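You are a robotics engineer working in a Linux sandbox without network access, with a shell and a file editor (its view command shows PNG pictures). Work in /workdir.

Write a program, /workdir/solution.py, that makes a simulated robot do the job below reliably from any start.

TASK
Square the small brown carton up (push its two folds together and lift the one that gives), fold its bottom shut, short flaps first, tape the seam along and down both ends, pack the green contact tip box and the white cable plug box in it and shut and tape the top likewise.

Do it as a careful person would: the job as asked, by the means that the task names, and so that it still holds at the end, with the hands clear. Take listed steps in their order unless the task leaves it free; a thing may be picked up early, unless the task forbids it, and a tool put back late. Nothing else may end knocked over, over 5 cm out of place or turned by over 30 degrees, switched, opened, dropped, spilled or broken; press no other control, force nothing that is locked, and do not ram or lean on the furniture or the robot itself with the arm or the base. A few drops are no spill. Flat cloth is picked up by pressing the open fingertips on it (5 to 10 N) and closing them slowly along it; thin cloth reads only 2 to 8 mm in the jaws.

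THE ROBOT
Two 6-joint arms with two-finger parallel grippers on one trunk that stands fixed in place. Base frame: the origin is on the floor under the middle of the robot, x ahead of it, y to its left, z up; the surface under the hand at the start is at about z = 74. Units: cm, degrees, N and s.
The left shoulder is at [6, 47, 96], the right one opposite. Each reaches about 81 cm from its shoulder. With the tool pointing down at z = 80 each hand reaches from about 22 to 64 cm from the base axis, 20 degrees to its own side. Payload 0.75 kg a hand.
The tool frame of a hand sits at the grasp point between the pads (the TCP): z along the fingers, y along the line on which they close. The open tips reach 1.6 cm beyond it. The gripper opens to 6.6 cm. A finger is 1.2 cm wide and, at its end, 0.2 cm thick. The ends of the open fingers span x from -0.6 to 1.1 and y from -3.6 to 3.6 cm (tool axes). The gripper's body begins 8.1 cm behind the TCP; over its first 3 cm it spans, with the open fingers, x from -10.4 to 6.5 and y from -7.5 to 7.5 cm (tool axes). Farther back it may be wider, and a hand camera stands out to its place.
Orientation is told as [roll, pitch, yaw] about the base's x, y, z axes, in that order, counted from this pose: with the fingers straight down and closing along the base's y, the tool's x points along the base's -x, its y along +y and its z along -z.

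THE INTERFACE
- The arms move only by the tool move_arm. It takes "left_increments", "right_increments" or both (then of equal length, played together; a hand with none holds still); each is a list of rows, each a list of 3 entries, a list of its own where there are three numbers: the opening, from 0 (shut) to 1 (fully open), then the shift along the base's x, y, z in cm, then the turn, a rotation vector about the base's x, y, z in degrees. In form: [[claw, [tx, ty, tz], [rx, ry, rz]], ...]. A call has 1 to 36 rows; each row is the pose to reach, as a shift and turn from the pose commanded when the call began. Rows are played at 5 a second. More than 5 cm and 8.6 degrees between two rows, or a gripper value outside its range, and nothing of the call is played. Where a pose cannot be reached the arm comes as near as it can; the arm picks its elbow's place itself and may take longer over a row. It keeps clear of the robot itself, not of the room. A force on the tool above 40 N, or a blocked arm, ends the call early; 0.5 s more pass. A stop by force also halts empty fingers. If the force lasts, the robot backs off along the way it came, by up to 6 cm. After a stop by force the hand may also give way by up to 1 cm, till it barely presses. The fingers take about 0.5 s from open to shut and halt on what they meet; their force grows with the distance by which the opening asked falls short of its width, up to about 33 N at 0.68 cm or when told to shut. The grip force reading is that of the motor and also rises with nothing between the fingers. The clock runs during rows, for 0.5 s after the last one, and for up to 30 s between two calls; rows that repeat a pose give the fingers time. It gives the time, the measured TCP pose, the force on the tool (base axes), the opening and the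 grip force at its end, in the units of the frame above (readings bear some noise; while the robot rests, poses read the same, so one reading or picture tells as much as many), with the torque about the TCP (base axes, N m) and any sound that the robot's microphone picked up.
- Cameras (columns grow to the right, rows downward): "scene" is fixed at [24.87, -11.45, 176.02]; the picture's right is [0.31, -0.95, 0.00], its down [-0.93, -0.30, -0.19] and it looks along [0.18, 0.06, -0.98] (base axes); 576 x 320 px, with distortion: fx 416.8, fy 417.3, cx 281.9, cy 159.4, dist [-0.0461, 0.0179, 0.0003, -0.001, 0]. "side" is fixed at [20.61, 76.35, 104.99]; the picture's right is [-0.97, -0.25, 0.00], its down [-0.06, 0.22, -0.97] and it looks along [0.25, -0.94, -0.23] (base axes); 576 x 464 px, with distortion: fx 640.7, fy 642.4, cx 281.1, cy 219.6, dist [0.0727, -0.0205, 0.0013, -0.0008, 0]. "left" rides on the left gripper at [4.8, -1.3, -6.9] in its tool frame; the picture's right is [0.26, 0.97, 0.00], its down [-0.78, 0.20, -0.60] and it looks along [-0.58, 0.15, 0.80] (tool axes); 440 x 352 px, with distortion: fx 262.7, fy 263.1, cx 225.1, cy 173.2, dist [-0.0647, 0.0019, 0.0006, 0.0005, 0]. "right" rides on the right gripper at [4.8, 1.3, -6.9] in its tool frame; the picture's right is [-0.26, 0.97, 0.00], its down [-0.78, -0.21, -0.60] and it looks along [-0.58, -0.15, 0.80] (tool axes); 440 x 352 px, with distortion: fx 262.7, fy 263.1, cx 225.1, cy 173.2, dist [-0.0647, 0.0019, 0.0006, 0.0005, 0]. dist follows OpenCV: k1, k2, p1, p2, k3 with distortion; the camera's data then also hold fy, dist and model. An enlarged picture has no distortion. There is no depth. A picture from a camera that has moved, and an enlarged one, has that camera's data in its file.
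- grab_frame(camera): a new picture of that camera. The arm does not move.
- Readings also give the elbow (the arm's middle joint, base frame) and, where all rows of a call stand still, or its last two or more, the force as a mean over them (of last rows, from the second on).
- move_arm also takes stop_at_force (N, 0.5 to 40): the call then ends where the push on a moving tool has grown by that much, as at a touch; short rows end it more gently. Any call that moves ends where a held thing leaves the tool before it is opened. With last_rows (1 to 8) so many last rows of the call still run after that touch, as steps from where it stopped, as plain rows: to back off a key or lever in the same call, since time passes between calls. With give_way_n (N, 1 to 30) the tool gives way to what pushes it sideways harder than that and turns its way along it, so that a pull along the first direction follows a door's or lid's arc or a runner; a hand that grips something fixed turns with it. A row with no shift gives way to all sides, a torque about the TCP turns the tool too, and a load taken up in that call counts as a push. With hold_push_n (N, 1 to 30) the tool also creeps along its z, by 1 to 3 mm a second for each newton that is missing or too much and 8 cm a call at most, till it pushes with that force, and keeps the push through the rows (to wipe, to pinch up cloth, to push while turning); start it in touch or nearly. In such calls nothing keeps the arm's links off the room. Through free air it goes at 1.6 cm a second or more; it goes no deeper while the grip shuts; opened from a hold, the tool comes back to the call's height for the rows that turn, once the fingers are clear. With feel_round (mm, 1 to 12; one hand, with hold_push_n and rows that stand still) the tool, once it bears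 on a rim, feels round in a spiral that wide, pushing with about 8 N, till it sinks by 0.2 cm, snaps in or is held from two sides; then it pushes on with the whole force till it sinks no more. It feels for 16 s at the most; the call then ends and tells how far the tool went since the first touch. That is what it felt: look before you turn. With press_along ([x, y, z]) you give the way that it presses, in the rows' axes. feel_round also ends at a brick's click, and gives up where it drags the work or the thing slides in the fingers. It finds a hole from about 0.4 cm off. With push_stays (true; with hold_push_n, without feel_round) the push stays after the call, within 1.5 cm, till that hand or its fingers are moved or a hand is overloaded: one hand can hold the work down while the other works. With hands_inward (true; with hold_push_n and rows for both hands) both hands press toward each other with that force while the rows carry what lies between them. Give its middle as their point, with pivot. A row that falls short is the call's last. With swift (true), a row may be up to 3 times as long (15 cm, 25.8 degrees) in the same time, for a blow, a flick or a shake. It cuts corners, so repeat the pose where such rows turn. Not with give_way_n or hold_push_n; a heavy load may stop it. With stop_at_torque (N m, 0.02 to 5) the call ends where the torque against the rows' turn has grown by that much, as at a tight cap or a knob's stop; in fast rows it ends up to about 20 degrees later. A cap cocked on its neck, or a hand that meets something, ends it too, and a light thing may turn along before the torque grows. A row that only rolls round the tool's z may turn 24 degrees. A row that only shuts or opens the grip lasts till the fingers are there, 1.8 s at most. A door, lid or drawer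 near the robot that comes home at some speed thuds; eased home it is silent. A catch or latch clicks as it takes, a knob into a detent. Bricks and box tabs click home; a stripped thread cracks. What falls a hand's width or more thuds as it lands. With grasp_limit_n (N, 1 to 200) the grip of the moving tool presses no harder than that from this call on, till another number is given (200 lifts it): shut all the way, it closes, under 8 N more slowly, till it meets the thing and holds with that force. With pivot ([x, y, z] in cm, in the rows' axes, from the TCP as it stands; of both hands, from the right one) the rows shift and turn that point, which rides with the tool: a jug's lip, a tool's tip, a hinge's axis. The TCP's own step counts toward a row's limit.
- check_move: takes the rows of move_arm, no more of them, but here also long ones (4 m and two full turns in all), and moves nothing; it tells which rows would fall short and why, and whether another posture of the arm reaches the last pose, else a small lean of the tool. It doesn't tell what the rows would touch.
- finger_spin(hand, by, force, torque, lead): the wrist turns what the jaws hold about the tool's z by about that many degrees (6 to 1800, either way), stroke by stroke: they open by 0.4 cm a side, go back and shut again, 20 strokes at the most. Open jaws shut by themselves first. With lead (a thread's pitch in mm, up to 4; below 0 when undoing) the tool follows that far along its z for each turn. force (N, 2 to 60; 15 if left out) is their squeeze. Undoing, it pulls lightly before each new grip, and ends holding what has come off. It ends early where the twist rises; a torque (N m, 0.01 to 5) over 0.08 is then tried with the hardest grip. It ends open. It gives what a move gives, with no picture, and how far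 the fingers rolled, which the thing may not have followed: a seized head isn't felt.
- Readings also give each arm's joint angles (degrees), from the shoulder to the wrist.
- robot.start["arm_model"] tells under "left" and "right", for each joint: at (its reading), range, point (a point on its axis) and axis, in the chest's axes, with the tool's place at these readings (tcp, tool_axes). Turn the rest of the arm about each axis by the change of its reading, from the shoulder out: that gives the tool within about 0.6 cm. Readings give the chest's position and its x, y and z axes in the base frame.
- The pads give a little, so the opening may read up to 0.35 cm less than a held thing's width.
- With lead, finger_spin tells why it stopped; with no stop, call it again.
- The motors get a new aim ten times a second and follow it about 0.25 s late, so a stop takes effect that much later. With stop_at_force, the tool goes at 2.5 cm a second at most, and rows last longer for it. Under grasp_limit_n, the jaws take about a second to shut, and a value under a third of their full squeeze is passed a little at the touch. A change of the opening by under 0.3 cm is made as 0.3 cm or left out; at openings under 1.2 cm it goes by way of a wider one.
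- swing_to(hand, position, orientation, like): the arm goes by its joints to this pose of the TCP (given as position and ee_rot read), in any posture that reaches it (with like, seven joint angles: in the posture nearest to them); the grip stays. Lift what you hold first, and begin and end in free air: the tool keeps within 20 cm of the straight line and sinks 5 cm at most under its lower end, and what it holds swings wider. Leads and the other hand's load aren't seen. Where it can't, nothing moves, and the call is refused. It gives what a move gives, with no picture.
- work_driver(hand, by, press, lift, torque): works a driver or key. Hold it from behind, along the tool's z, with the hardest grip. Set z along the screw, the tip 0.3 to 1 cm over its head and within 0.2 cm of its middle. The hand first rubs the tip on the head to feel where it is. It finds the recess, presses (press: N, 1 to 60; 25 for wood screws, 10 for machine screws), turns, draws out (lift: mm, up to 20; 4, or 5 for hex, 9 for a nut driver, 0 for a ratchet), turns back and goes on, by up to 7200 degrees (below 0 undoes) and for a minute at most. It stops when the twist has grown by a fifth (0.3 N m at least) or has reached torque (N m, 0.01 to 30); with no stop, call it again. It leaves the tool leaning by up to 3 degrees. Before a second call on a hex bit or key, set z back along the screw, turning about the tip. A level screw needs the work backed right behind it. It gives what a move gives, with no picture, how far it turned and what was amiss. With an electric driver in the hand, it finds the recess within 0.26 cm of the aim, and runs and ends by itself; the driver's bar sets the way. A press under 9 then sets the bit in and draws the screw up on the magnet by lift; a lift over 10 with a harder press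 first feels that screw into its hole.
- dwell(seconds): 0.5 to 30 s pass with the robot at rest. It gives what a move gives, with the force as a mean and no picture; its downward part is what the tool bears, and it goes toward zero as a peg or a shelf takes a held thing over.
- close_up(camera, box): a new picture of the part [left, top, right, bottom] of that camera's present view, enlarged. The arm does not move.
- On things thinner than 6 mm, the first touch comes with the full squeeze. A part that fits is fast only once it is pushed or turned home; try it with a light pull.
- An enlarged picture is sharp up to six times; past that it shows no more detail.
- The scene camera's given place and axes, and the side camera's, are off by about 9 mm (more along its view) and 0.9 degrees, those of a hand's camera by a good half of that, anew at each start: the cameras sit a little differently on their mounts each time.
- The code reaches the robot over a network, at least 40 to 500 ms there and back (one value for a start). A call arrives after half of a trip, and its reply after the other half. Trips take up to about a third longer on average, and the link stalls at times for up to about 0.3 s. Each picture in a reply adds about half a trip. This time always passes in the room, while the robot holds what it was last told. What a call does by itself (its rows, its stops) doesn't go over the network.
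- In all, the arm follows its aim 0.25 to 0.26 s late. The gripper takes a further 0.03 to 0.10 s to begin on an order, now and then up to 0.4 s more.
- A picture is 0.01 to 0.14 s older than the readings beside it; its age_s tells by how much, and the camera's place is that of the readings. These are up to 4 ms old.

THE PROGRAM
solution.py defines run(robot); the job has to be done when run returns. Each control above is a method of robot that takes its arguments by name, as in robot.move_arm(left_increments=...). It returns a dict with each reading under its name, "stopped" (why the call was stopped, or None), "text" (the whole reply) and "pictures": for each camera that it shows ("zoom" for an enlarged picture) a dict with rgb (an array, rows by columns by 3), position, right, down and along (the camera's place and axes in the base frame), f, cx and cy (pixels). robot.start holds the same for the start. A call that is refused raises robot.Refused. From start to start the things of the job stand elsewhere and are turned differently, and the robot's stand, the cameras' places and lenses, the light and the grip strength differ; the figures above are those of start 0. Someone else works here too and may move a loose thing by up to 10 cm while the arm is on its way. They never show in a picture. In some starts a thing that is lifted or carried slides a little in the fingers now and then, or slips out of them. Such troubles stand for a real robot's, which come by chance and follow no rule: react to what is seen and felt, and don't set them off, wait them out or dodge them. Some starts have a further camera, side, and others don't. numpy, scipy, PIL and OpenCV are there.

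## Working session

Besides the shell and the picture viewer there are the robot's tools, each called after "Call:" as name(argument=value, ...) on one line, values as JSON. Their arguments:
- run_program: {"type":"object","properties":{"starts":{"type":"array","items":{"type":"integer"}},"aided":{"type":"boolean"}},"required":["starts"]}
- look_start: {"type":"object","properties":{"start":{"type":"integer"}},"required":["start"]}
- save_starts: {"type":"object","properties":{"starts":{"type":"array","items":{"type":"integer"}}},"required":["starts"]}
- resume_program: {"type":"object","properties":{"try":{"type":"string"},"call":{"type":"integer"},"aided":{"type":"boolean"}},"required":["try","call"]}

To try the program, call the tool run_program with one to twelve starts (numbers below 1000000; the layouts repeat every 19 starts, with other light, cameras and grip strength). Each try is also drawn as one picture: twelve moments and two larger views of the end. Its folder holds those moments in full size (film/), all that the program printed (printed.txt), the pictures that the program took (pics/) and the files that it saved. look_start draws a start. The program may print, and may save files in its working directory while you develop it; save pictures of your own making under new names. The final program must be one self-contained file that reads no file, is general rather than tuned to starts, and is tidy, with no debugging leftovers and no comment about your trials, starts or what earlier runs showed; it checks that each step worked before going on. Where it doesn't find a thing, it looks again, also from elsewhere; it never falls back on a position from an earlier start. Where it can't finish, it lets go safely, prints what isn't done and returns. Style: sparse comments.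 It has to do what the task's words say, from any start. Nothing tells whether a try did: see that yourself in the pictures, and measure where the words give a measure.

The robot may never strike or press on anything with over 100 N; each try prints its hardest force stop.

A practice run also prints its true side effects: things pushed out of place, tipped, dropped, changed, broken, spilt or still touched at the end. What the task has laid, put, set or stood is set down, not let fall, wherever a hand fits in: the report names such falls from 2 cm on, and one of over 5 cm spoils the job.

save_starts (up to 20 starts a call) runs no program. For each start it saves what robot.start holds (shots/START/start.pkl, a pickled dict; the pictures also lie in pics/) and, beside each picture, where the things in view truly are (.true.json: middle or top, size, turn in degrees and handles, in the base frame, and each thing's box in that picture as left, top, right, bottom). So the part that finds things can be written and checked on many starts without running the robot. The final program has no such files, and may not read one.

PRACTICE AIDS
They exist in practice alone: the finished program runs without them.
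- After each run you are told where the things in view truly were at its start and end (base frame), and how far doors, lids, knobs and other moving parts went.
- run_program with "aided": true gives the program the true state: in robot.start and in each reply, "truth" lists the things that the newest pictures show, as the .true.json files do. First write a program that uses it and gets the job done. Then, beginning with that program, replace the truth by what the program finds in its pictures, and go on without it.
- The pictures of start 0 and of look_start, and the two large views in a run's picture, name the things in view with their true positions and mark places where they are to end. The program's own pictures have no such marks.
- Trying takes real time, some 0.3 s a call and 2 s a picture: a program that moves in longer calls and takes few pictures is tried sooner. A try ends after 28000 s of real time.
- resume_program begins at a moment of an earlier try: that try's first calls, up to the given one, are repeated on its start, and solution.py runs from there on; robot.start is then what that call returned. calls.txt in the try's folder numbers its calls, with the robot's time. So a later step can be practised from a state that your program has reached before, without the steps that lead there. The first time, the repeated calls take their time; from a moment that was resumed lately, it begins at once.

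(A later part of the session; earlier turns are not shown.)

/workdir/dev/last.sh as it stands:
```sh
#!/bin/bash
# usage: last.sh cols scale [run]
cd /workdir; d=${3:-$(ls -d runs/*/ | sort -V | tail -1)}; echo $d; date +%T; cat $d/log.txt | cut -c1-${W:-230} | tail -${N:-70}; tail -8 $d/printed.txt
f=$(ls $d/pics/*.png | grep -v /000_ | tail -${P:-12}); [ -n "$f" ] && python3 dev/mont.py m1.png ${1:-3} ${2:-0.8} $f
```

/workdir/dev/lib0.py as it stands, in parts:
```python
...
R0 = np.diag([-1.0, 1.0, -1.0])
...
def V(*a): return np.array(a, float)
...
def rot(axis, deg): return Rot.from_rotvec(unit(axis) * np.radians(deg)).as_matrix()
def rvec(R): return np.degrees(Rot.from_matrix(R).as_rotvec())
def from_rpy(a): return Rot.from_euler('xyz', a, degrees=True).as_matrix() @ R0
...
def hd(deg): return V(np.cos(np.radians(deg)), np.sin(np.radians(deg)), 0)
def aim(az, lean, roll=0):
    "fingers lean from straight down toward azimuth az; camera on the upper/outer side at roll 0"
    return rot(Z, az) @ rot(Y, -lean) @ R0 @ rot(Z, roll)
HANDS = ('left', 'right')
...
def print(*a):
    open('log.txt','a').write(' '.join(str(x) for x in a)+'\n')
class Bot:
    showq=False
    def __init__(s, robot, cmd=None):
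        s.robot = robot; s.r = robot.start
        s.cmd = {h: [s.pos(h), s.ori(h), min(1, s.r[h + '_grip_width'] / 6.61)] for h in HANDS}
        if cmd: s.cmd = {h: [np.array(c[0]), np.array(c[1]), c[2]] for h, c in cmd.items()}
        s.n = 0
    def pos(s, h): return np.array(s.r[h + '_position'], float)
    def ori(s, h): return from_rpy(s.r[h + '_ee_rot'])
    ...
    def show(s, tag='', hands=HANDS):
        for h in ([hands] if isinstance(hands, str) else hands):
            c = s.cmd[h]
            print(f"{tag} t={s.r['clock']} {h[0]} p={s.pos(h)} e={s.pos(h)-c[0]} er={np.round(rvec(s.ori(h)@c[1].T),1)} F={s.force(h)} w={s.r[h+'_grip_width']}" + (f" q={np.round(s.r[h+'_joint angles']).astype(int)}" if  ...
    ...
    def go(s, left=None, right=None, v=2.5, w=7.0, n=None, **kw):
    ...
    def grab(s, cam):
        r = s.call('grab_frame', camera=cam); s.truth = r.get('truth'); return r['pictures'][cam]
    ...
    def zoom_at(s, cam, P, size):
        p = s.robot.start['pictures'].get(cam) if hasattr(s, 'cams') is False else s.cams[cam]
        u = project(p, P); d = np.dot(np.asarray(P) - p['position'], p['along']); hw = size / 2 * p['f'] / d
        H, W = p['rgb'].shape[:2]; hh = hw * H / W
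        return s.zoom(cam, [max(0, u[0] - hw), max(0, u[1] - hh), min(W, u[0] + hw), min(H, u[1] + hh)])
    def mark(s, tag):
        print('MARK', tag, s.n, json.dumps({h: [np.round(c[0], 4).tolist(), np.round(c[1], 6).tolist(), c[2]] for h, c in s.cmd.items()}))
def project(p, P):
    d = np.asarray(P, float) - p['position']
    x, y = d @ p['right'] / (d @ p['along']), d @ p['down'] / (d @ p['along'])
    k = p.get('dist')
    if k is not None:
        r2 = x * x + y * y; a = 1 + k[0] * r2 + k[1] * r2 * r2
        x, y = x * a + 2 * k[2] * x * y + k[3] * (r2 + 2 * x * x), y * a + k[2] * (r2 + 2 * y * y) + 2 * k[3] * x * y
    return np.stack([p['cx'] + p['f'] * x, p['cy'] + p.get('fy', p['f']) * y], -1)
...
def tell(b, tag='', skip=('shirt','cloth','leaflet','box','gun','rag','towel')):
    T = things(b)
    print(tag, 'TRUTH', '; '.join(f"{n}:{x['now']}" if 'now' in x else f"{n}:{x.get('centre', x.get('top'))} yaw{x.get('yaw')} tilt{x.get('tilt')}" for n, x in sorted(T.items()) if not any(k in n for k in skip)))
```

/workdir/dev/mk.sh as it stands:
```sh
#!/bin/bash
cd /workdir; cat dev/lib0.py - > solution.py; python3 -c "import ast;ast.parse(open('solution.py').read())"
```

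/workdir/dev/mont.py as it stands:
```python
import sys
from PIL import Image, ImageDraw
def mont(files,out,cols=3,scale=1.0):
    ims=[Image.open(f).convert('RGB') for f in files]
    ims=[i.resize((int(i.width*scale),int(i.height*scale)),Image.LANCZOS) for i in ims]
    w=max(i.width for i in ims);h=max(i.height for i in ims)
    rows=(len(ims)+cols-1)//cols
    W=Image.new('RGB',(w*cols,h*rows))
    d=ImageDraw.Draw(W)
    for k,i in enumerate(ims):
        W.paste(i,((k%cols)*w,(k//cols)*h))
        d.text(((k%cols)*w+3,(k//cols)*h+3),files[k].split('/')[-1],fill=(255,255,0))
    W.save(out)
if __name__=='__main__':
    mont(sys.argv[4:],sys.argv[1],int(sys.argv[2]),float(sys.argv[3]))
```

View /workdir/m1.png

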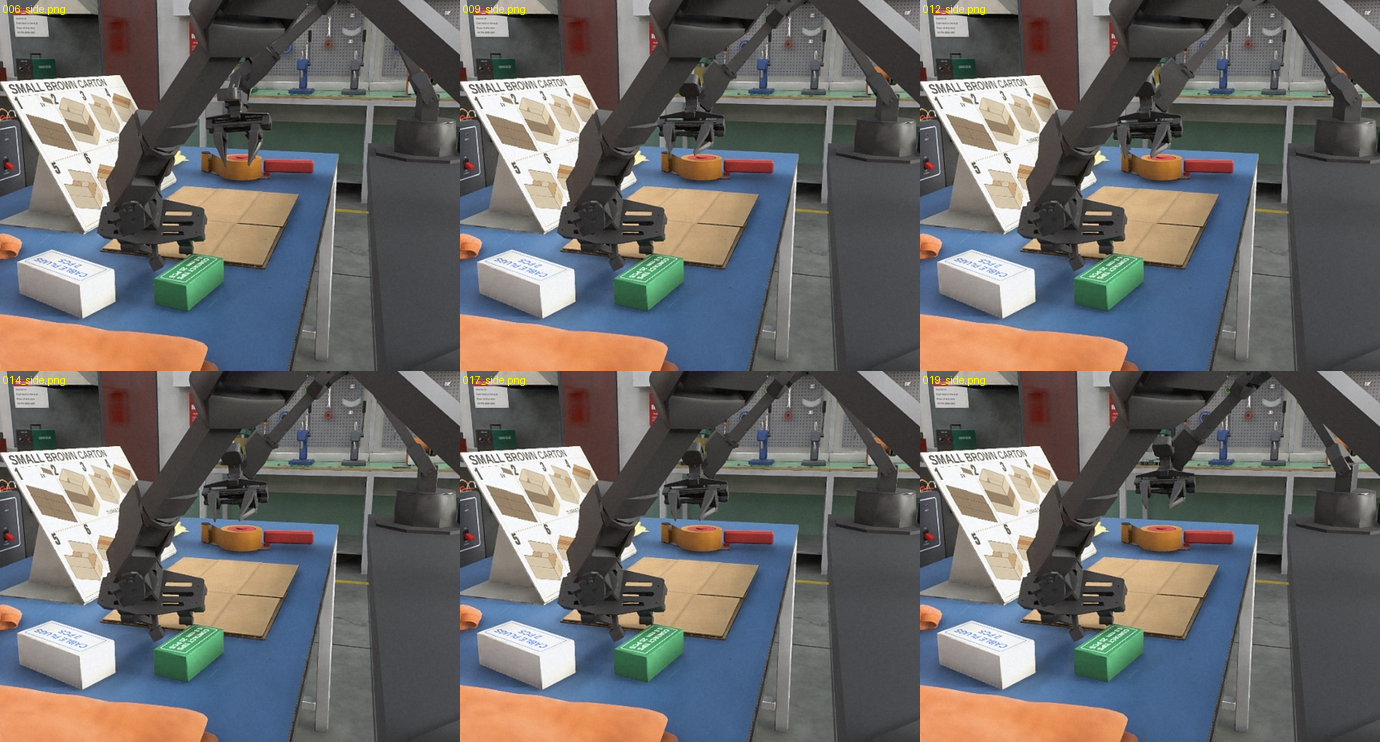

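```bash
cd /workdir; cat > dev/off.py <<'E'
import sys; sys.path.insert(0,'/workdir/dev')
from lib0 import *
from builtins import print
from PIL import Image
def load(f):
    p=json.load(open(f.replace('.png','.json')))
    p={k:(np.array(v) if isinstance(v,list) else v) for k,v in p.items()}
    p['rgb']=np.array(Image.open(f).convert('RGB')); return p
def ortho(p,O,u,v,w,h,s):
    U,W=np.meshgrid((np.arange(int(w*s))+.5)/s-w/2,h/2-(np.arange(int(h*s))+.5)/s)
    q=project(p,O+U[...,None]*u+W[...,None]*v).astype(np.float32)
    return cv2.remap(p['rgb'],q[...,0],q[...,1],cv2.INTER_CUBIC)
def grid(im,w,h,s,step=1):
    im=im.copy()
    for x in range(-int(w/2),int(w/2)+1,step):
        for y in range(-int(h/2),int(h/2)+1,step):
            cv2.circle(im,(int((x+w/2)*s),int((h/2-y)*s)),2 if x%5==0 and y%5==0 else 1,(255,255,255) if x%5==0 or y%5==0 else (0,0,0),-1)
        if x%5==0: cv2.putText(im,str(x),(int((x+w/2)*s),12),0,0.4,(255,255,0))
    for y in range(-int(h/2),int(h/2)+1):
        if y%5==0: cv2.putText(im,str(y),(0,int((h/2-y)*s)),0,0.4,(255,255,0))
    return im
def ray(p,uv):
    uv=np.asarray(uv,float); x=(uv[...,0]-p['cx'])/p['f']; y=(uv[...,1]-p['cy'])/p.get('fy',p['f'])
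    if p.get('dist') is not None:
        k=p['dist']; x0,y0=x,y
        for _ in range(8):
            r2=x*x+y*y; a=1+k[0]*r2+k[1]*r2*r2
            x,y=(x0-2*k[2]*x*y-k[3]*(r2+2*x*x))/a,(y0-k[2]*(r2+2*y*y)-2*k[3]*x*y)/a
    return x[...,None]*p['right']+y[...,None]*p['down']+p['along']
def onz(p,uv,z):
    d=ray(p,uv); return p['position']+d*((z-p['position'][2])/d[...,2])[...,None]
E
python3 - <<'E'
import sys; sys.path.insert(0,'dev')
from off import *
p=load('runs/003_start7/pics/017_zoom.png'); p2=load('runs/003_start7/pics/018_zoom.png')
O=V(52.2,-48,79.3); u,v=hd(10),hd(100)
a=grid(ortho(p,O,u,v,40,20,25),40,20,25)
b=grid(ortho(p2,O+u*10,u,v,20,10,50),20,10,50)
Image.fromarray(np.vstack([a,b])).save('m1.png')
E
```

```text
(no output)
```

View /workdir/m1.png

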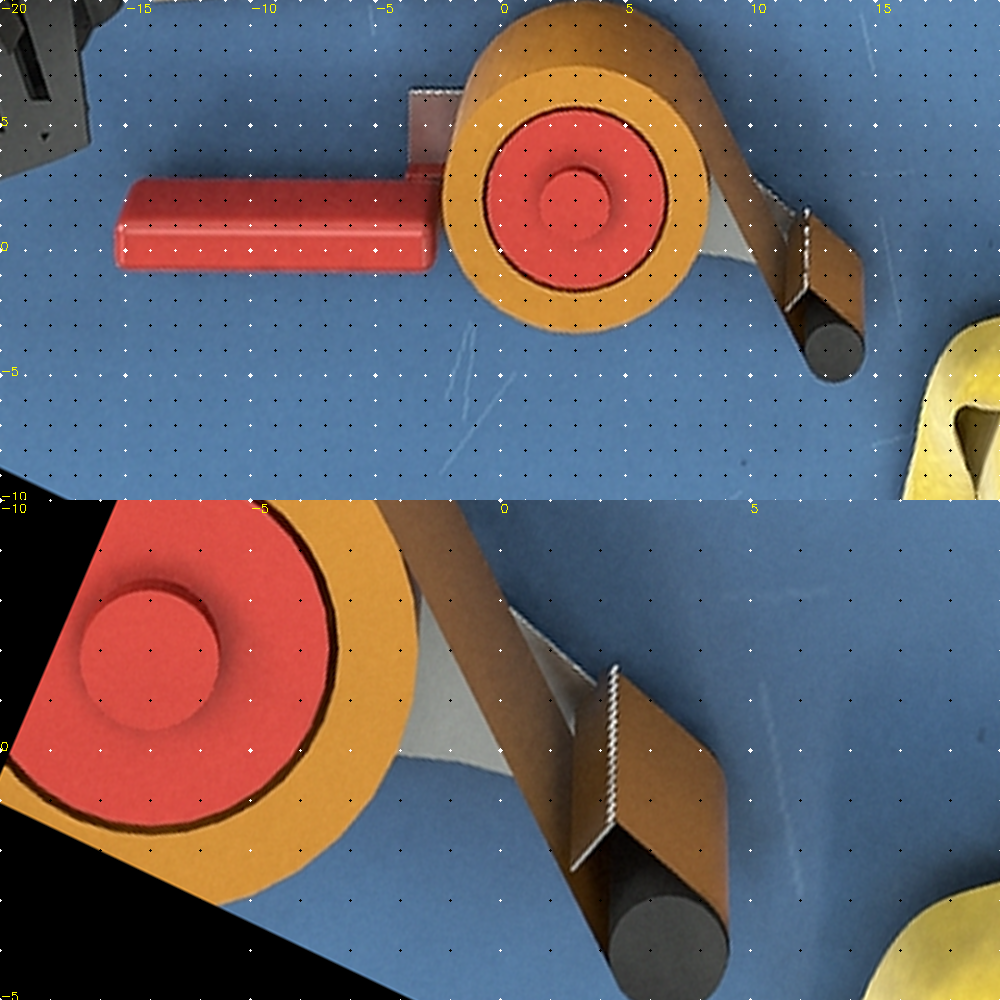

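```bash
cd /workdir; dev/mk.sh <<'E'
def run(robot):
    b=Bot(robot); b.showq=True
    Hc=V(42.5,-57.4,76.9); u=hd(-10); v=hd(80)
    G=np.column_stack([u,v,Z]); O=Hc+G@V(12.8,2.8,0)   # roll centre
    al=15
    R=aim(-10,al); P=Hc+u*4.0+Z*(-0.9)
    b.go(right=(P+Z*12,R,1))
    b.go(right=(P,R,1)); b.show('at','right')
    b.go(right=(P,R,0),n=4); b.show('shut','right')
    b.zoom_at('side',O-u*4,40); tell(b,skip=('B','T','W','shirt'))
    b.go(right=(P+Z*10,R,0),v=1); b.show('up','right')
    b.zoom_at('side',O-u*4+Z*6,40); tell(b,skip=('B','T','W','shirt'))
    roller=O+G@V(10.35,-6.1,0)
    Rg=G.T@R; pg=G.T@(P-roller)
    def gun(p,s,phi):
        w=np.cross(Z,s); Gm=rot(w,0)@np.column_stack([-Z,-s,w]); Gm=rot(w,-phi)@Gm
        return (p+Gm@pg,Gm@Rg,0)
    s=hd(135)
    print(gun(V(50,-28,85),s,-30))
    b.go(right=(P+Z*30,R,0))
    b.go(right=gun(V(50,-32,86),s,-20),w=5); b.show('over','right')
    b.grab('side'); tell(b,skip=('B','T','W','shirt'))
    b.grab('right')
    b.mark('held')
E
```

```text
(no output)
```

Call:
run_program(starts=[17], aided=true)

```text
start 17: the program ran to its end; ended at 20 s after 10 calls; force stops 0; side effects: sp gun is still touched; picture: runs/006_start17/film.png
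truly, at the start (base frame, cm): small brown carton middle [50.1, -22.5, 74.2], turned -84.0 degrees; green contact tip box middle [42.6, 16.6, 75.7], turned -147.0 degrees; small brown carton inside top [45.7, -23.0, 82.8], turned -84.0 degrees; white cable plug box middle [57.3, 8.2, 76.2], turned 55.0 degrees; small brown carton left bottom flap middle [40.8, -20.0, 74.9], turned to 0.0 degrees (shut 90.0, open 0.0); small brown carton front bottom flap middle [40.8, -23.5, 74.2], turned to 0.0 degrees (shut 90.0, open 0.0); small brown carton left wall middle [49.8, -19.0, 74.9], turned to 2.0 degrees (shut 90.0, open 0.0); small brown carton back bottom flap middle [42.6, -40.4, 75.2], turned to 0.0 degrees (shut 90.0, open 0.0); small brown carton back wall middle [51.9, -39.4, 75.2], turned to 178.0 degrees (shut 90.0, open 0.0); small brown carton left top flap middle [58.7, -18.1, 74.9], turned to 0.0 degrees (shut 90.0, open 0.0); small brown carton right bottom flap middle [43.3, -43.8, 74.5], turned to -0.0 degrees (shut 90.0, open 0.0); small brown carton front top flap middle [59.5, -21.5, 74.2], turned to 0.0 degrees (shut 90.0, open 0.0); small brown carton right wall middle [52.3, -42.9, 74.5], turned to 2.0 degrees (shut 90.0, open 0.0); small brown carton back top flap middle [61.2, -38.4, 75.2], turned to 0.0 degrees (shut 90.0, open 0.0); red tape gun middle [52.0, -57.3, 76.9], turned -10.0 degrees
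truly, at the end (base frame, cm): small brown carton middle [50.1, -22.0, 74.2], turned -85.0 degrees; green contact tip box middle [42.6, 16.6, 75.7], turned -147.0 degrees; small brown carton inside top [45.7, -22.4, 82.8], turned -85.0 degrees; white cable plug box middle [57.3, 8.2, 76.2], turned 55.0 degrees; red tape gun middle [52.9, -28.1, 99.3], turned 10.0 degrees; small brown carton left wall middle [49.8, -18.5, 74.9], turned to 2.0 degrees (shut 90.0, open 0.0); small brown carton back wall middle [51.6, -38.9, 75.2], turned to 178.0 degrees (shut 90.0, open 0.0); small brown carton front bottom flap middle [40.8, -22.8, 74.2], turned to 0.0 degrees (shut 90.0, open 0.0); small brown carton left bottom flap middle [40.9, -19.3, 74.9], turned to 0.0 degrees (shut 90.0, open 0.0); small brown carton back bottom flap middle [42.3, -39.7, 75.2], turned to 0.0 degrees (shut 90.0, open 0.0); small brown carton front top flap middle [59.5, -21.2, 74.2], turned to 0.0 degrees (shut 90.0, open 0.0); small brown carton left top flap middle [58.8, -17.7, 74.9], turned to 0.0 degrees (shut 90.0, open 0.0); small brown carton back top flap middle [61.0, -38.1, 75.2], turned to 0.0 degrees (shut 90.0, open 0.0); small brown carton right wall middle [51.9, -42.4, 74.5], turned to 2.0 degrees (shut 90.0, open 0.0); small brown carton right bottom flap middle [43.0, -43.2, 74.5], turned to -0.0 degrees (shut 90.0, open 0.0); small brown carton right top flap middle [60.9, -41.6, 74.5], turned to -0.0 degrees (shut 90.0, open 0.0)
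truly, parts that move: small brown carton left bottom flap turns from 90 (shut) to 0 (open) degrees: 0 at the start, 0 to 0 on the way, 0 at the end; small brown carton front bottom flap turns from 90 (shut) to 0 (open) degrees: 0 at the start, 0 to 0 on the way, 0 at the end; small brown carton left wall turns from 90 (shut) to 0 (open) degrees: 2 at the start, 2 to 2 on the way, 2 at the end; small brown carton back bottom flap turns from 90 (shut) to 0 (open) degrees: 0 at the start, 0 to 0 on the way, 0 at the end; small brown carton back wall turns from 90 (shut) to 0 (open) degrees: 178 at the start, 178 to 178 on the way, 178 at the end; small brown carton left top flap turns from 90 (shut) to 0 (open) degrees: 0 at the start, 0 to 0 on the way, 0 at the end; small brown carton right bottom flap turns from 90 (shut) to 0 (open) degrees: -0 at the start, -0 to -0 on the way, -0 at the end; small brown carton front top flap turns from 90 (shut) to 0 (open) degrees: 0 at the start, 0 to 0 on the way, 0 at the end
```

```bash
cd /workdir; W=500 dev/last.sh 2 1
```

```text
runs/006_start17/
22:43:54
at t=5.6 r p=[ 46.21 -58.1   76.59] e=[-0.23 -0.01  0.59] er=[ 0.6 -0.4  0.4] F=[0.  1.7 3. ] w=6.6 q=[-17  27   0 117   7  21 -13]
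shut t=7.5 r p=[ 46.23 -58.21  76.54] e=[-0.21 -0.12  0.54] er=[ 0.8 -0.5 -0.1] F=[0.4 0.1 4.9] w=2.25 q=[-17  27   0 117   7  21 -13]
 TRUTH c:[50.1, -22.5, 74.2] yaw-84.0 tilt0; green contact tip box:[42.6, 16.6, 75.7] yaw-147.0 tilt0; inside:[45.7, -23.0, 82.8] yaw-84.0 tiltNone; lens cloth:[81.4, -66.6, 75.7] yawNone tiltNone; red tape gun:[52.1, -57.1, 76.9] yaw-11.0 tilt0; white cable plug box:[57.3, 8.2, 76.2] yaw55.0 tilt0
up t=10.7 r p=[ 45.46 -57.9   84.32] e=[-0.98  0.19 -1.68] er=[1.5 2.4 0.2] F=[ 0.3 -0.9 -7.7] w=2.19 q=[-17  16   0 115   4  38 -10]
 TRUTH c:[50.1, -22.0, 74.2] yaw-85.0 tilt0; green contact tip box:[42.6, 16.6, 75.7] yaw-147.0 tilt0; inside:[45.7, -22.4, 82.8] yaw-85.0 tiltNone; lens cloth:[81.4, -66.6, 75.7] yawNone tiltNone; red tape gun:[51.3, -56.6, 82.3] yaw-8.0 tilt23; white cable plug box:[57.3, 8.2, 76.2] yaw55.0 tilt0
(array([ 45.89, -22.61, 103.23]), array([[-0.16,  0.61,  0.77],
       [ 0.52, -0.61,  0.59],
       [ 0.84,  0.5 , -0.22]]), 0)
over t=19.3 r p=[ 48.57 -28.92 103.92] e=[ 0.37  0.01 -1.2 ] er=[-1.2  3.4 -0.9] F=[ 5.2  0.4 -4.7] w=2.16 q=[ 12  -5   0 128 117  29  32]
 TRUTH c:[50.1, -22.0, 74.2] yaw-85.0 tilt0; green contact tip box:[42.6, 16.6, 75.7] yaw-147.0 tilt0; inside:[45.7, -22.4, 82.8] yaw-85.0 tiltNone; red tape gun:[52.9, -28.1, 99.3] yaw10.0 tilt111; white cable plug box:[57.3, 8.2, 76.2] yaw55.0 tilt0
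MARK held 10 {"left": [[35.25, 3.62, 101.23], [[-0.99996, 0.001852, -0.008705], [0.001745, 0.999924, 0.012232], [0.008727, 0.012217, -0.999887]], 0.9984871406959152], "right": [[48.1978, -28.925, 105.1238], [[-0.050591, 0.664463, 0.745607], [0.416617, -0.664463, 0.620419], [0.907673, 0.34202, -0.24321]], 0]}
```

View /workdir/m1.png

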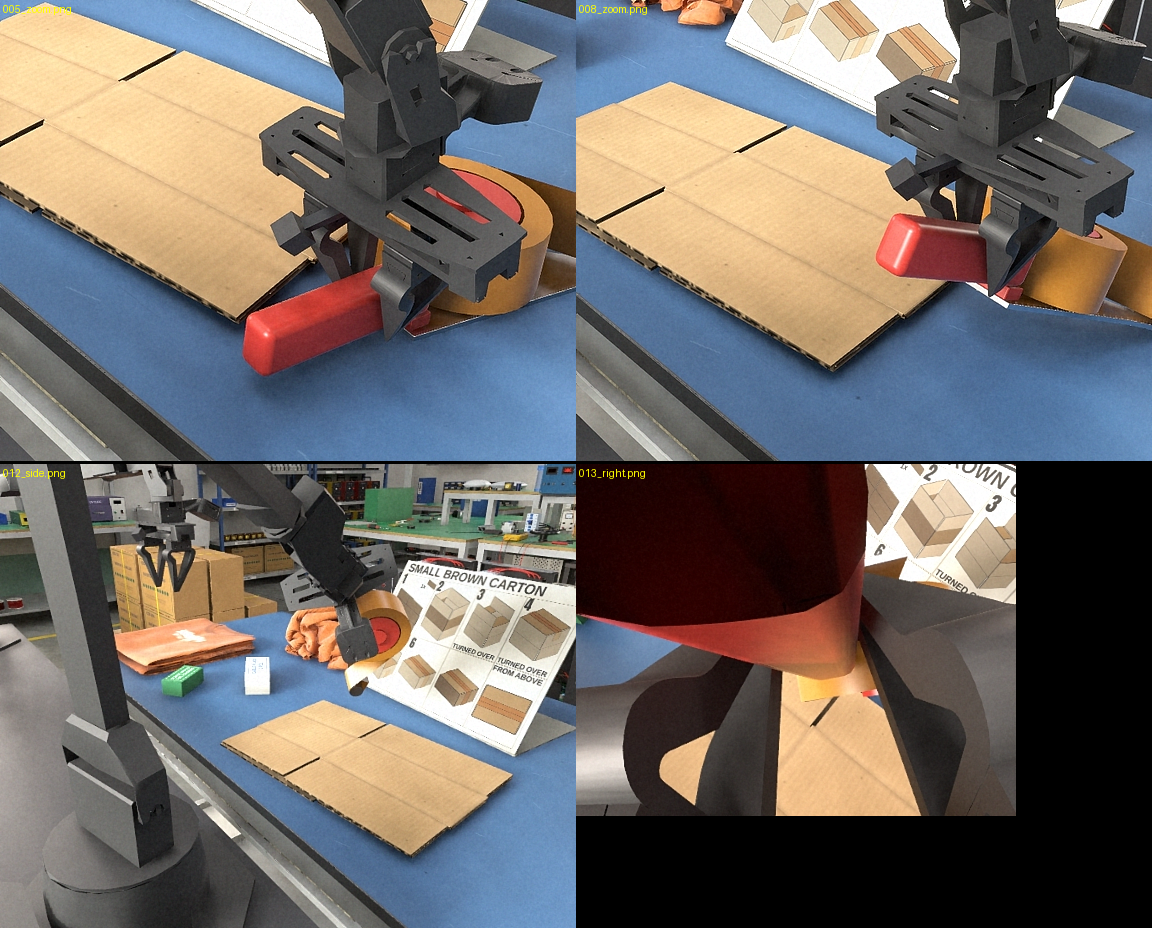

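```bash
cd /workdir; cat > dev/mk.sh <<'E'
#!/bin/bash
# mk.sh [run tag] < body
cd /workdir
{ cat dev/lib0.py; [ -f dev/lib1.py ] && cat dev/lib1.py
if [ -n "$1" ]; then python3 - $1 $2 <<'P'
import sys,glob,json
d=glob.glob(f'runs/{sys.argv[1]}*')[0]
l=[x for x in open(d+'/log.txt') if x.startswith('MARK '+sys.argv[2]+' ')][-1].split(' ',3)
print('CMD =',l[3]); print('N0 =',l[2]); sys.stderr.write(f'resume {d} call {l[2]}\n')
st=d.split('start')[-1].split('_')[0]
cams={c:json.load(open(f'shots/{int(st)}/pics/000_{c}.json')) for c in ('scene','side')}
print('CAMS =',cams)
P
else echo "CMD=None; N0=0; CAMS=None"; fi
cat /dev/fd/3; } 3<&0 > solution.py; python3 -c "import ast;ast.parse(open('solution.py').read())"
E
python3 - <<'E'
s=open('dev/lib0.py').read()
s=s.replace("def __init__(s, robot, cmd=None):\n","def __init__(s, robot):\n        cmd=CMD\n        s.cams={c:dict({k:(np.array(v) if isinstance(v,list) else v) for k,v in p.items()},rgb=np.zeros((320 if c=='scene' else 464,576,3))) for c,p in CAMS.items()} if CAMS else robot.start['pictures']\n")
s=s.replace("s.n = 0","s.n = N0")
s=s.replace("p = s.robot.start['pictures'].get(cam) if hasattr(s, 'cams') is False else s.cams[cam]","p = s.cams[cam]")
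open('dev/lib0.py','w').write(s)
E
sed -i 's/cat $d\/log.txt |/cat $d\/log.txt | sed -E "s\/^(MARK [^ ]+ [0-9]+).*\/\\1\/" |/' dev/last.sh
cat > dev/lib1.py <<'E'
def gun(p,s,phi,al=36,pu=-8.8):
    "tool pose for roller centre p, travel s; phi = top-surface normal angle in gun frame (-45: handle leads)"
    Rg=aim(0,al); pg=V(pu-10.35,-2.8+6.1,-0.4)
    w=np.cross(Z,s); Gm=rot(w,-phi)@np.column_stack([-Z,-s,w])
    return (p+Gm@pg,Gm@Rg,0)
GS=('B','T','W','shirt','cloth','box','leaflet','inside')
E
dev/mk.sh 006 held <<'E'
def run(robot):
    b=Bot(robot)
    s=hd(135); p0=V(54,-38,0)
    b.go(left=(V(45,-13,80),aim(-57,45),0.5),right=gun(p0+Z*82,s,-40),w=5); b.show()
    b.go(left=(V(45,-13,75),),v=1); b.show('','left')
    b.zoom_at('side',p0+Z*80,30); tell(b,skip=GS)
    for z in (79,78,77,76,75):
        b.go(right=gun(p0+Z*z,s,-40),v=0.5); b.show(z,'right')
    b.zoom_at('side',p0+Z*77,30); tell(b,skip=GS)
    b.mark('down')
    for d in (2,4,8,12):
        b.go(right=gun(p0+Z*75+s*d,s,-40),v=0.5); b.show(d,'right')
        if d in (4,12): b.zoom_at('side',p0+Z*77+s*4,30); tell(b,skip=GS)
    b.mark('laid')
    b.go(right=gun(p0+Z*81+s*14,s,-40),v=0.5); b.show('lift','right')
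    b.zoom_at('side',p0+Z*77+s*6,30); tell(b,skip=GS)
    b.go(right=gun(p0+Z*81+s*18,s,-40),v=0.5); b.show('lift','right')
    b.zoom_at('side',p0+Z*77+s*6,30); tell(b,skip=GS)
E
```

```text
resume runs/006_start17 call 10
```

Call:
resume_program(try="006_start17", call=10, aided=true)

```text
start 17: the program ran to its end; ended at 43 s after 19 calls; force stops 0; side effects: sp gun is still touched; picture: runs/007_start17/film.png
truly, at the start (base frame, cm): small brown carton middle [50.1, -22.5, 74.2], turned -84.0 degrees; green contact tip box middle [42.6, 16.6, 75.7], turned -147.0 degrees; small brown carton inside top [45.7, -23.0, 82.8], turned -84.0 degrees; white cable plug box middle [57.3, 8.2, 76.2], turned 55.0 degrees; small brown carton left bottom flap middle [40.8, -20.0, 74.9], turned to 0.0 degrees (shut 90.0, open 0.0); small brown carton front bottom flap middle [40.8, -23.5, 74.2], turned to 0.0 degrees (shut 90.0, open 0.0); small brown carton left wall middle [49.8, -19.0, 74.9], turned to 2.0 degrees (shut 90.0, open 0.0); small brown carton back bottom flap middle [42.6, -40.4, 75.2], turned to 0.0 degrees (shut 90.0, open 0.0); small brown carton back wall middle [51.9, -39.4, 75.2], turned to 178.0 degrees (shut 90.0, open 0.0); small brown carton left top flap middle [58.7, -18.1, 74.9], turned to 0.0 degrees (shut 90.0, open 0.0); small brown carton right bottom flap middle [43.3, -43.8, 74.5], turned to -0.0 degrees (shut 90.0, open 0.0); small brown carton front top flap middle [59.5, -21.5, 74.2], turned to 0.0 degrees (shut 90.0, open 0.0); small brown carton right wall middle [52.3, -42.9, 74.5], turned to 2.0 degrees (shut 90.0, open 0.0); small brown carton back top flap middle [61.2, -38.4, 75.2], turned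 to 0.0 degrees (shut 90.0, open 0.0); red tape gun middle [52.0, -57.3, 76.9], turned -10.0 degrees
truly, at the end (base frame, cm): small brown carton middle [50.1, -22.0, 74.2], turned -85.0 degrees; green contact tip box middle [42.6, 16.6, 75.7], turned -147.0 degrees; small brown carton inside top [45.7, -22.4, 82.8], turned -85.0 degrees; white cable plug box middle [57.3, 8.2, 76.2], turned 55.0 degrees; small brown carton left bottom flap middle [40.9, -19.3, 74.9], turned to 0.0 degrees (shut 90.0, open 0.0); red tape gun middle [50.0, -31.2, 91.1], turned -34.0 degrees; small brown carton left wall middle [49.8, -18.5, 74.9], turned to 2.0 degrees (shut 90.0, open 0.0); small brown carton front bottom flap middle [40.8, -22.8, 74.2], turned to -0.0 degrees (shut 90.0, open 0.0); small brown carton left top flap middle [58.8, -17.7, 74.9], turned to 0.0 degrees (shut 90.0, open 0.0); small brown carton front top flap middle [59.5, -21.2, 74.2], turned to 0.0 degrees (shut 90.0, open 0.0); small brown carton back bottom flap middle [42.3, -39.7, 75.2], turned to 0.0 degrees (shut 90.0, open 0.0); small brown carton back wall middle [51.6, -38.9, 75.2], turned to 178.0 degrees (shut 90.0, open 0.0); small brown carton right bottom flap middle [42.9, -43.2, 74.5], turned to -0.0 degrees (shut 90.0, open 0.0); small brown carton right wall middle [51.9, -42.4, 74.5], turned to 2.0 degrees (shut 90.0, open 0.0); small brown carton back top flap middle [60.9, -38.1, 75.2], turned to 0.0 degrees (shut 90.0, open 0.0); carton leaflet middle [84.5, -25.3, 87.3], turned -94.0 degrees
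truly, parts that move: small brown carton left bottom flap turns from 90 (shut) to 0 (open) degrees: 0 at the start, 0 to 0 on the way, 0 at the end; small brown carton front bottom flap turns from 90 (shut) to 0 (open) degrees: 0 at the start, 0 to 0 on the way, -0 at the end; small brown carton left wall turns from 90 (shut) to 0 (open) degrees: 2 at the start, 2 to 2 on the way, 2 at the end; small brown carton back bottom flap turns from 90 (shut) to 0 (open) degrees: 0 at the start, 0 to 0 on the way, 0 at the end; small brown carton back wall turns from 90 (shut) to 0 (open) degrees: 178 at the start, 178 to 178 on the way, 178 at the end; small brown carton left top flap turns from 90 (shut) to 0 (open) degrees: 0 at the start, 0 to 0 on the way, 0 at the end; small brown carton right bottom flap turns from 90 (shut) to 0 (open) degrees: -0 at the start, -0 to -0 on the way, -0 at the end; small brown carton front top flap turns from 90 (shut) to 0 (open) degrees: 0 at the start, 0 to 0 on the way, 0 at the end
```

```bash
cd /workdir; dev/last.sh 3 0.9
```

```text
runs/007_start17/
22:45:32
  >> ['right hand out of reach, approached as far as the arm can: row 14 (row 14: joint 4 at its end (1 is at the shoulder); short by 0.4 cm and 2.0 degrees)']
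 t=23.7 l p=[ 44.   -11.41  81.38] e=[-1.    1.59  1.38] er=[1.8 3.9 3.2] F=[-6.   8.7  3. ] w=3.3
 t=23.7 r p=[ 47.48 -30.74  98.75] e=[ 0.11  0.06 -0.04] er=[ 3.1  2.7 -0. ] F=[ 3.1  1.8 -5.4] w=2.16
 t=25.4 l p=[ 43.86 -11.38  76.5 ] e=[-1.14  1.62  1.5 ] er=[1.7 3.9 2.7] F=[-5.3  7.4  3. ] w=3.3
 TRUTH c:[50.1, -22.0, 74.2] yaw-85.0 tilt0; red tape gun:[52.5, -33.0, 95.4] yaw-36.0 tilt94
79 t=27.7 r p=[ 47.33 -30.7   96.64] e=[-0.04  0.1   0.85] er=[3.6 2.  0.3] F=[ 0.5 -1.  -1.1] w=2.16
78 t=28.9 r p=[ 47.3  -30.73  95.59] e=[-0.07  0.07  0.8 ] er=[3.6 2.  0.3] F=[ 0.4 -0.3 -1.1] w=2.16
77 t=30.0 r p=[ 47.38 -30.71  94.63] e=[0.01 0.09 0.84] er=[3.6 1.9 0.2] F=[ 0.4 -0.5 -0.9] w=2.16
76 t=31.3 r p=[ 47.44 -30.64  93.99] e=[0.07 0.16 1.2 ] er=[3.1 1.3 1. ] F=[-0.8  1.5  1.5] w=2.16
75 t=32.4 r p=[ 47.63 -30.6   93.62] e=[0.26 0.2  1.83] er=[ 2.6 -0.1  1.8] F=[0.2 2.  5.2] w=2.16
 TRUTH c:[50.1, -22.0, 74.4] yaw-85.0 tilt1; red tape gun:[52.8, -32.6, 90.5] yaw-33.0 tilt95
MARK down 19
  >> ['right hand out of reach, approached as far as the arm can: row 1 (row 1: joint 4 at its end (1 is at the shoulder); short by 0.7 cm and 0.0 degrees)']
2 t=33.7 r p=[ 47.61 -30.61  93.6 ] e=[ 1.66 -1.22  1.81] er=[ 2.6 -0.   1.9] F=[0.4 0.7 5.4] w=2.16
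  >> ['right hand out of reach, approached as far as the arm can: row 3 (row 3: joint 4 at its end (1 is at the shoulder); short by 0.7 cm and 1.0 degrees)']
4 t=35.1 r p=[ 47.13 -30.45  93.28] e=[ 2.59 -2.48  1.49] er=[ 2.  -0.2  2.4] F=[ 2.2 -0.2  3.9] w=2.19
 TRUTH c:[50.1, -22.0, 74.4] yaw-85.0 tilt1; red tape gun:[52.4, -32.5, 90.4] yaw-33.0 tilt95
  >> ['right hand out of reach, approached as far as the arm can: row 2 (row 2: joint 4 at its end (1 is at the shoulder); short by 0.6 cm and 0.0 degrees)']
8 t=36.6 r p=[ 46.86 -30.23  93.1 ] e=[ 5.15 -5.09  1.31] er=[2.1 0.2 2.6] F=[ 3.9 -0.3  1.2] w=2.19
  >> ['right hand out of reach, approached as far as the arm can: row 2 (row 2: joint 4 at its end (1 is at the shoulder); short by 0.6 cm and 0.0 degrees)']
12 t=37.7 r p=[ 46.44 -29.96  92.8 ] e=[ 7.56 -7.64  1.01] er=[1.4 0.4 3.6] F=[4.  0.7 1.7] w=2.22
 TRUTH c:[50.1, -22.0, 74.4] yaw-85.0 tilt1; red tape gun:[51.8, -32.0, 90.1] yaw-32.0 tilt94
MARK laid 25
  >> ['right hand out of reach, approached as far as the arm can: row 9 (row 9: joint 4 at its end (1 is at the shoulder); short by 0.7 cm and 1.0 degrees)']
lift t=40.6 r p=[ 45.06 -29.52  94.51] e=[ 7.59 -8.62 -3.28] er=[3.3 4.6 2.4] F=[ 1.7  0.1 -9.7] w=2.16
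 TRUTH c:[50.1, -22.0, 74.2] yaw-85.0 tilt0; red tape gun:[50.1, -31.5, 91.0] yaw-34.0 tilt93
  >> ['right hand out of reach, approached as far as the arm can: row 2 (row 2: joint 4 at its end (1 is at the shoulder); short by 0.6 cm and 0.0 degrees)']
lift t=42.1 r p=[ 44.96 -29.22  94.66] e=[ 10.32 -11.15  -3.13] er=[3.5 4.5 2.6] F=[ 4.6  1.3 -7.8] w=2.16
 TRUTH c:[50.1, -22.0, 74.2] yaw-85.0 tilt0; red tape gun:[50.0, -31.2, 91.1] yaw-34.0 tilt93
```

View /workdir/m1.png

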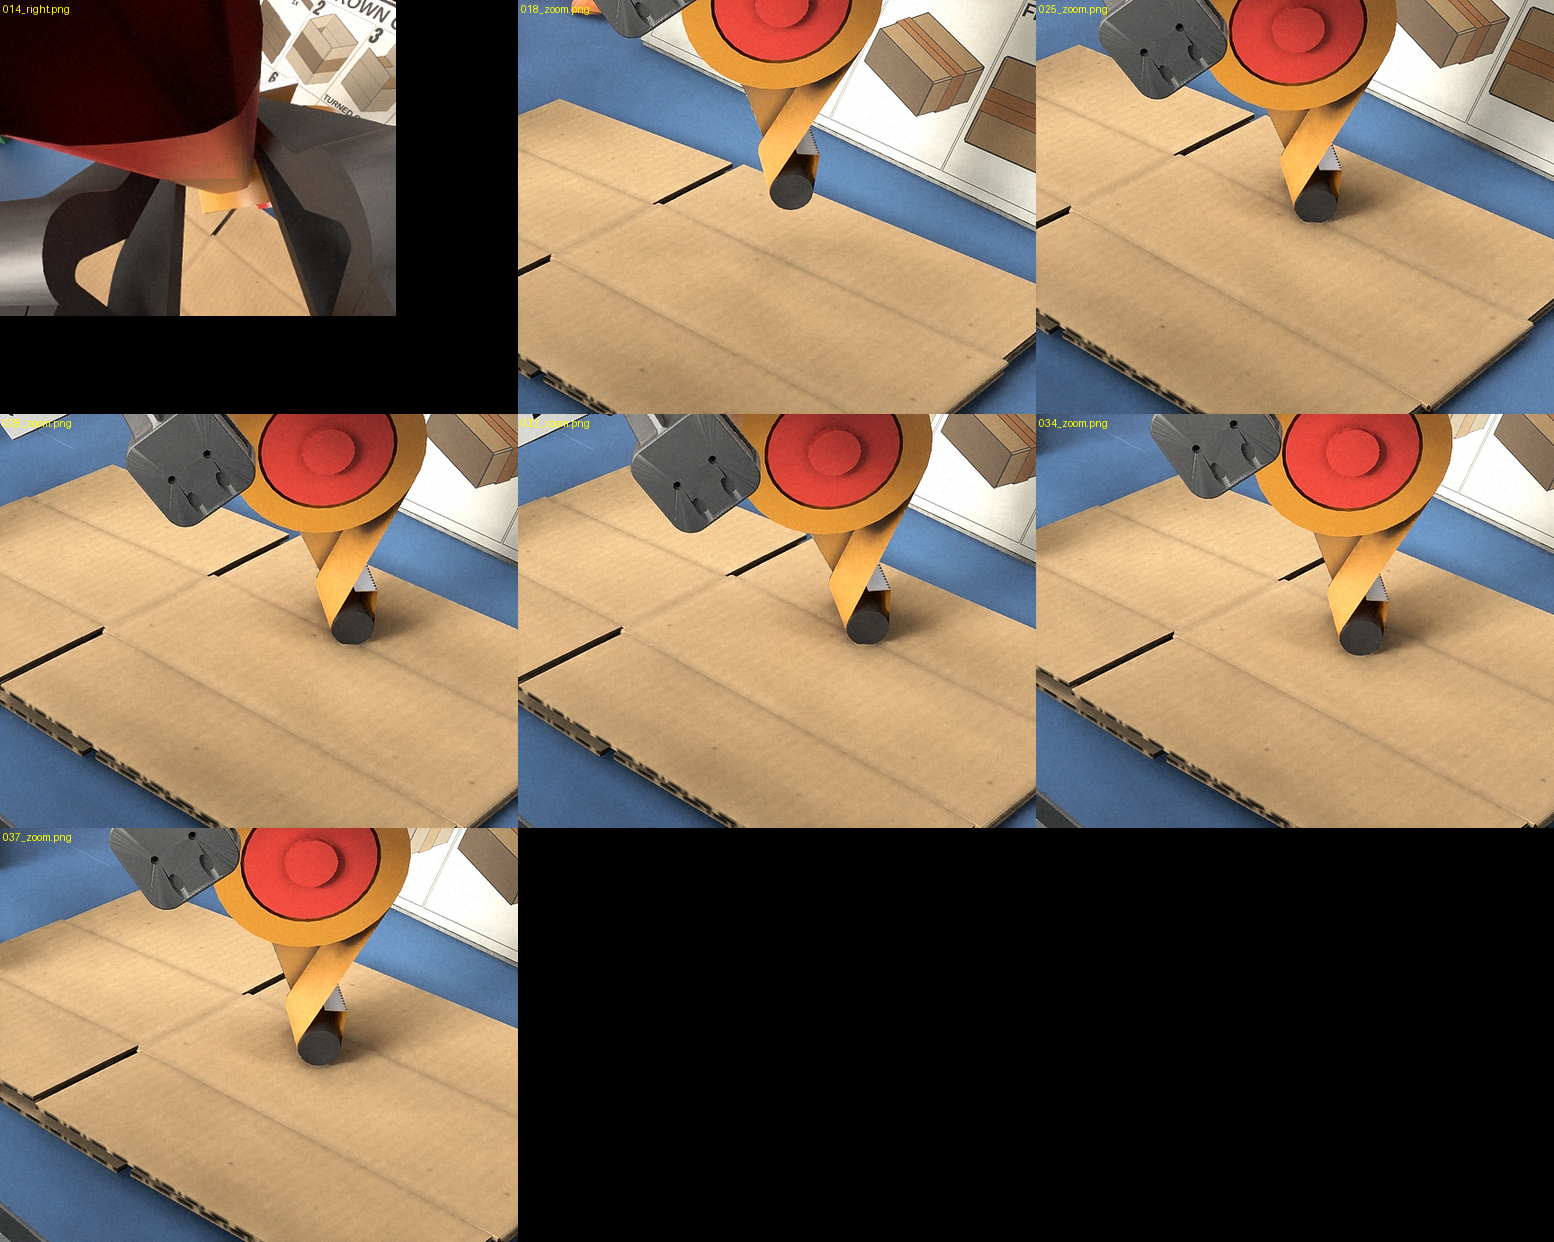

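```bash
cd /workdir; cat >> dev/lib0.py <<'E'
SIDE = {'left': -1, 'right': 1}
TOOL = rot(Y, -90) @ R0
LIM = np.array([[-175, 175], [-104, 70], [2, 178], [-175, 175], [-105, 126], [-175, 175]], float)
def shoulder(h): return V(6, -47 * SIDE[h], 96)
def fk(h, q):
    s = SIDE[h]; A = rot(Z, s * q[0]); e = shoulder(h) + A @ rot(Y, q[1]) @ V(5.955, 0, 30)
    B = A @ rot(Y, q[1] + q[2] - 90); w = e + 30 * B[:, 0]
    R = B @ rot(X, s * q[3]) @ rot(Y, q[4]) @ rot(X, s * q[5]) @ TOOL
    return w + 20 * R[:, 2], R, e, w
def ik(h, p, R, near=None):
    s = SIDE[h]; d = p - 20 * R[:, 2] - shoulder(h); L = np.linalg.norm(d); a = np.hypot(5.955, 30)
    if L > a + 29.9: return None
    az = np.degrees(np.arctan2(d[1], d[0])); el = np.arctan2(d[2], np.hypot(d[0], d[1]))
    up = el + np.arccos((a * a + L * L - 900) / (2 * a * L)); dn = el - np.arccos((900 + L * L - a * a) / (60 * L))
    q2 = 90 - np.degrees(up) - np.degrees(np.arctan2(5.955, 30)); q3 = 90 - np.degrees(dn) - q2
    M = (rot(Z, az) @ rot(Y, q2 + q3 - 90)).T @ R @ TOOL.T
    q5 = np.degrees(np.arccos(np.clip(M[0, 0], -1, 1)))
    q4 = np.degrees(np.arctan2(M[1, 0], -M[2, 0])); q6 = np.degrees(np.arctan2(M[0, 1], M[0, 2]))
    near = np.zeros(6) if near is None else near
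    c = [V(s * az, q2, q3, s * q4, q5, s * q6), V(s * az, q2, q3, s * q4 + 180, -q5, s * q6 + 180)]
    for q in c: q[[3, 5]] = (q[[3, 5]] - near[[3, 5]] + 180) % 360 - 180 + near[[3, 5]]
    return min(c, key=lambda q: np.abs(q - near)[3:].sum())
def joints(r, h): return np.delete(np.array(r[h + '_joint angles'], float), 2)
E
python3 - <<'E'
import sys; sys.path.insert(0,'dev')
from off import *
exec(open('dev/lib1.py').read())
for s in (0,1,5):
    st=pickle.load(open(f'shots/{s}/start.pkl','rb'))
    for h in HANDS:
        q=joints(st,h); p,R,e,w=fk(h,q); print(p-st[h+'_position'],rvec(R@from_rpy(st[h+'_ee_rot']).T),ik(h,p,R)-q)
print(fk('right',[12,-5,128,117,29,32])[:2])
for az in (180,160,135,110,90):
  for al in (36,):
    s=hd(az); C=V(44,-8,0); print('az',az)
    for top in (84,92.5):
      q=None
      for p,phi in [(C-s*13.2+Z*(top-5),20),(C-s*12+Z*(top+1.2),10),(C+Z*(top+1.2),-20),(C+s*12+Z*(top+1.2),-45),(C+s*13.2+Z*(top-7),-35)]:
        P,R,_=gun(p,s,phi); q=ik('right',P,R,q); print('  ',top,np.round(P),np.round(q) if q is not None else None)
E
```

```text
[0.02 0.   0.  ] [-0.04  0.06  0.01] [ 0. -0.  0. -0. -0.  0.]
[-0.01  0.01 -0.  ] [-0.02  0.   -0.  ] [ 0. -0.  0.  0. -0.  0.]
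[-0.03  0.01 -0.02] [-0.08  0.09 -0.02] [ 0. -0.  0.  0. -0. -0.]
[ 0.01  0.02 -0.05] [-0.04  0.09 -0.  ] [ 0. -0.  0.  0. -0.  0.]
[ 0.01  0.04 -0.07] [0.08 0.06 0.01] [-0. -0.  0. -0. -0. -0.]
[-0.01 -0.01 -0.08] [-0.1   0.07  0.09] [ 0. -0.  0.  0. -0.  0.]
(array([ 48.75, -29.08, 104.23]), array([[ 0.01,  0.67,  0.74],
       [ 0.43, -0.67,  0.6 ],
       [ 0.9 ,  0.32, -0.29]]))
az 180
   84 [67. -8. 96.] None
   84 [ 63.  -8. 103.] None
   84 [ 41.  -8. 104.] [ 37.   8. 101.  59.  38.  79.]
   84 [ 21.  -8. 101.] [ 74. -12. 137.  47. -14.  88.]
   84 [23. -8. 95.] [ 67.  -2. 139.  -1. -18. 140.]
   92.5 [ 67.  -8. 104.] None
   92.5 [ 63.  -8. 112.] None
   92.5 [ 41.  -8. 113.] [37.  5. 88. 45. 47. 98.]
   92.5 [ 21.  -8. 110.] [ 74. -20. 126. -50.  14. 183.]
   92.5 [ 23.  -8. 103.] [ 67. -14. 131.   8.   1. 131.]
az 160
   84 [ 66. -15.  96.] None
   84 [ 62. -14. 103.] [ 18.  43.  45.  50.  66. 123.]
   84 [ 41.  -6. 104.] [ 46.   5. 104.  30.  17. 122.]
   84 [ 22.   0. 101.] [ 85.   7. 115.  90. -38.  59.]
   84 [24. -0. 95.] [ 80.  12. 120.  74. -29.  84.]
   92.5 [ 66. -15. 104.] None
   92.5 [ 62. -14. 112.] None
   92.5 [ 41.  -6. 113.] [ 46.   2.  91.  16.  31. 137.]
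   92.5 [ 22.   0. 110.] [ 85.   0. 105. -70.  41. 214.]
   92.5 [ 24.  -0. 103.] [ 80.   3. 113. -76.  29. 231.]
az 135
   84 [ 60. -24.  96.] [ 11.  28.  87.  67.  42. 113.]
   84 [ 57. -21. 103.] [ 18.  17.  88.  50.  37. 127.]
   84 [ 42.  -5. 104.] [ 57.  10.  98. -51.  28. 218.]
   84 [ 28.   9. 101.] [ 85.  33.  73. -70.  63. 225.]
   84 [29.  7. 95.] [ 82.  33.  83. -73.  52. 242.]
   92.5 [ 60. -24. 104.] [  11.   23.   78. -125.  -49.  -50.]
   92.5 [ 57. -21. 112.] [  18.   15.   75. -142.  -48.  -37.]
   92.5 [ 42.  -5. 113.] [  57.    7.   85. -215.  -40.   19.]
   92.5 [ 28.   9. 110.] [  85.   30.   61. -244.  -68.   31.]
   92.5 [ 29.   7. 103.] [  82.   28.   76. -244.  -57.   47.]
az 110
   84 [ 52. -29.  96.] [ 14.   7. 120. -83. -16. -84.]
   84 [ 51. -25. 103.] [  25.   -1.  112. -173.  -14.    5.]
   84 [ 43.  -5. 104.] [  63.   21.   82. -238.  -56.   58.]
   84 [ 36.  14. 101.] None
   84 [37. 12. 95.] None
   92.5 [ 52. -29. 104.] [  14.   -1.  112. -130.  -21.  -34.]
   92.5 [ 51. -25. 112.] [  25.   -5.  100. -177.  -30.    8.]
   92.5 [ 43.  -5. 113.] [  63.   19.   68. -231.  -65.   43.]
   92.5 [ 36.  14. 110.] None
   92.5 [ 37.  12. 103.] None
az 90
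   84 [ 44. -31.  96.] [  29.   -6.  137. -117.   14.  -30.]
   84 [ 44. -27. 103.] [ 40.  -9. 122. -58.  31. -93.]
   84 [ 44.  -5. 104.] [  64.   34.   61.  -57.   78. -117.]
   84 [ 44.  15. 101.] None
   84 [44. 13. 95.] None
   92.5 [ 44. -31. 104.] [  29.  -16.  128.  -44.   18. -105.]
   92.5 [ 44. -27. 112.] [  40.  -13.  109.  -41.   42. -115.]
   92.5 [ 44.  -5. 113.] [  64.   36.   41.  -55.   88. -132.]
   92.5 [ 44.  15. 110.] None
   92.5 [ 44.  13. 103.] None
```

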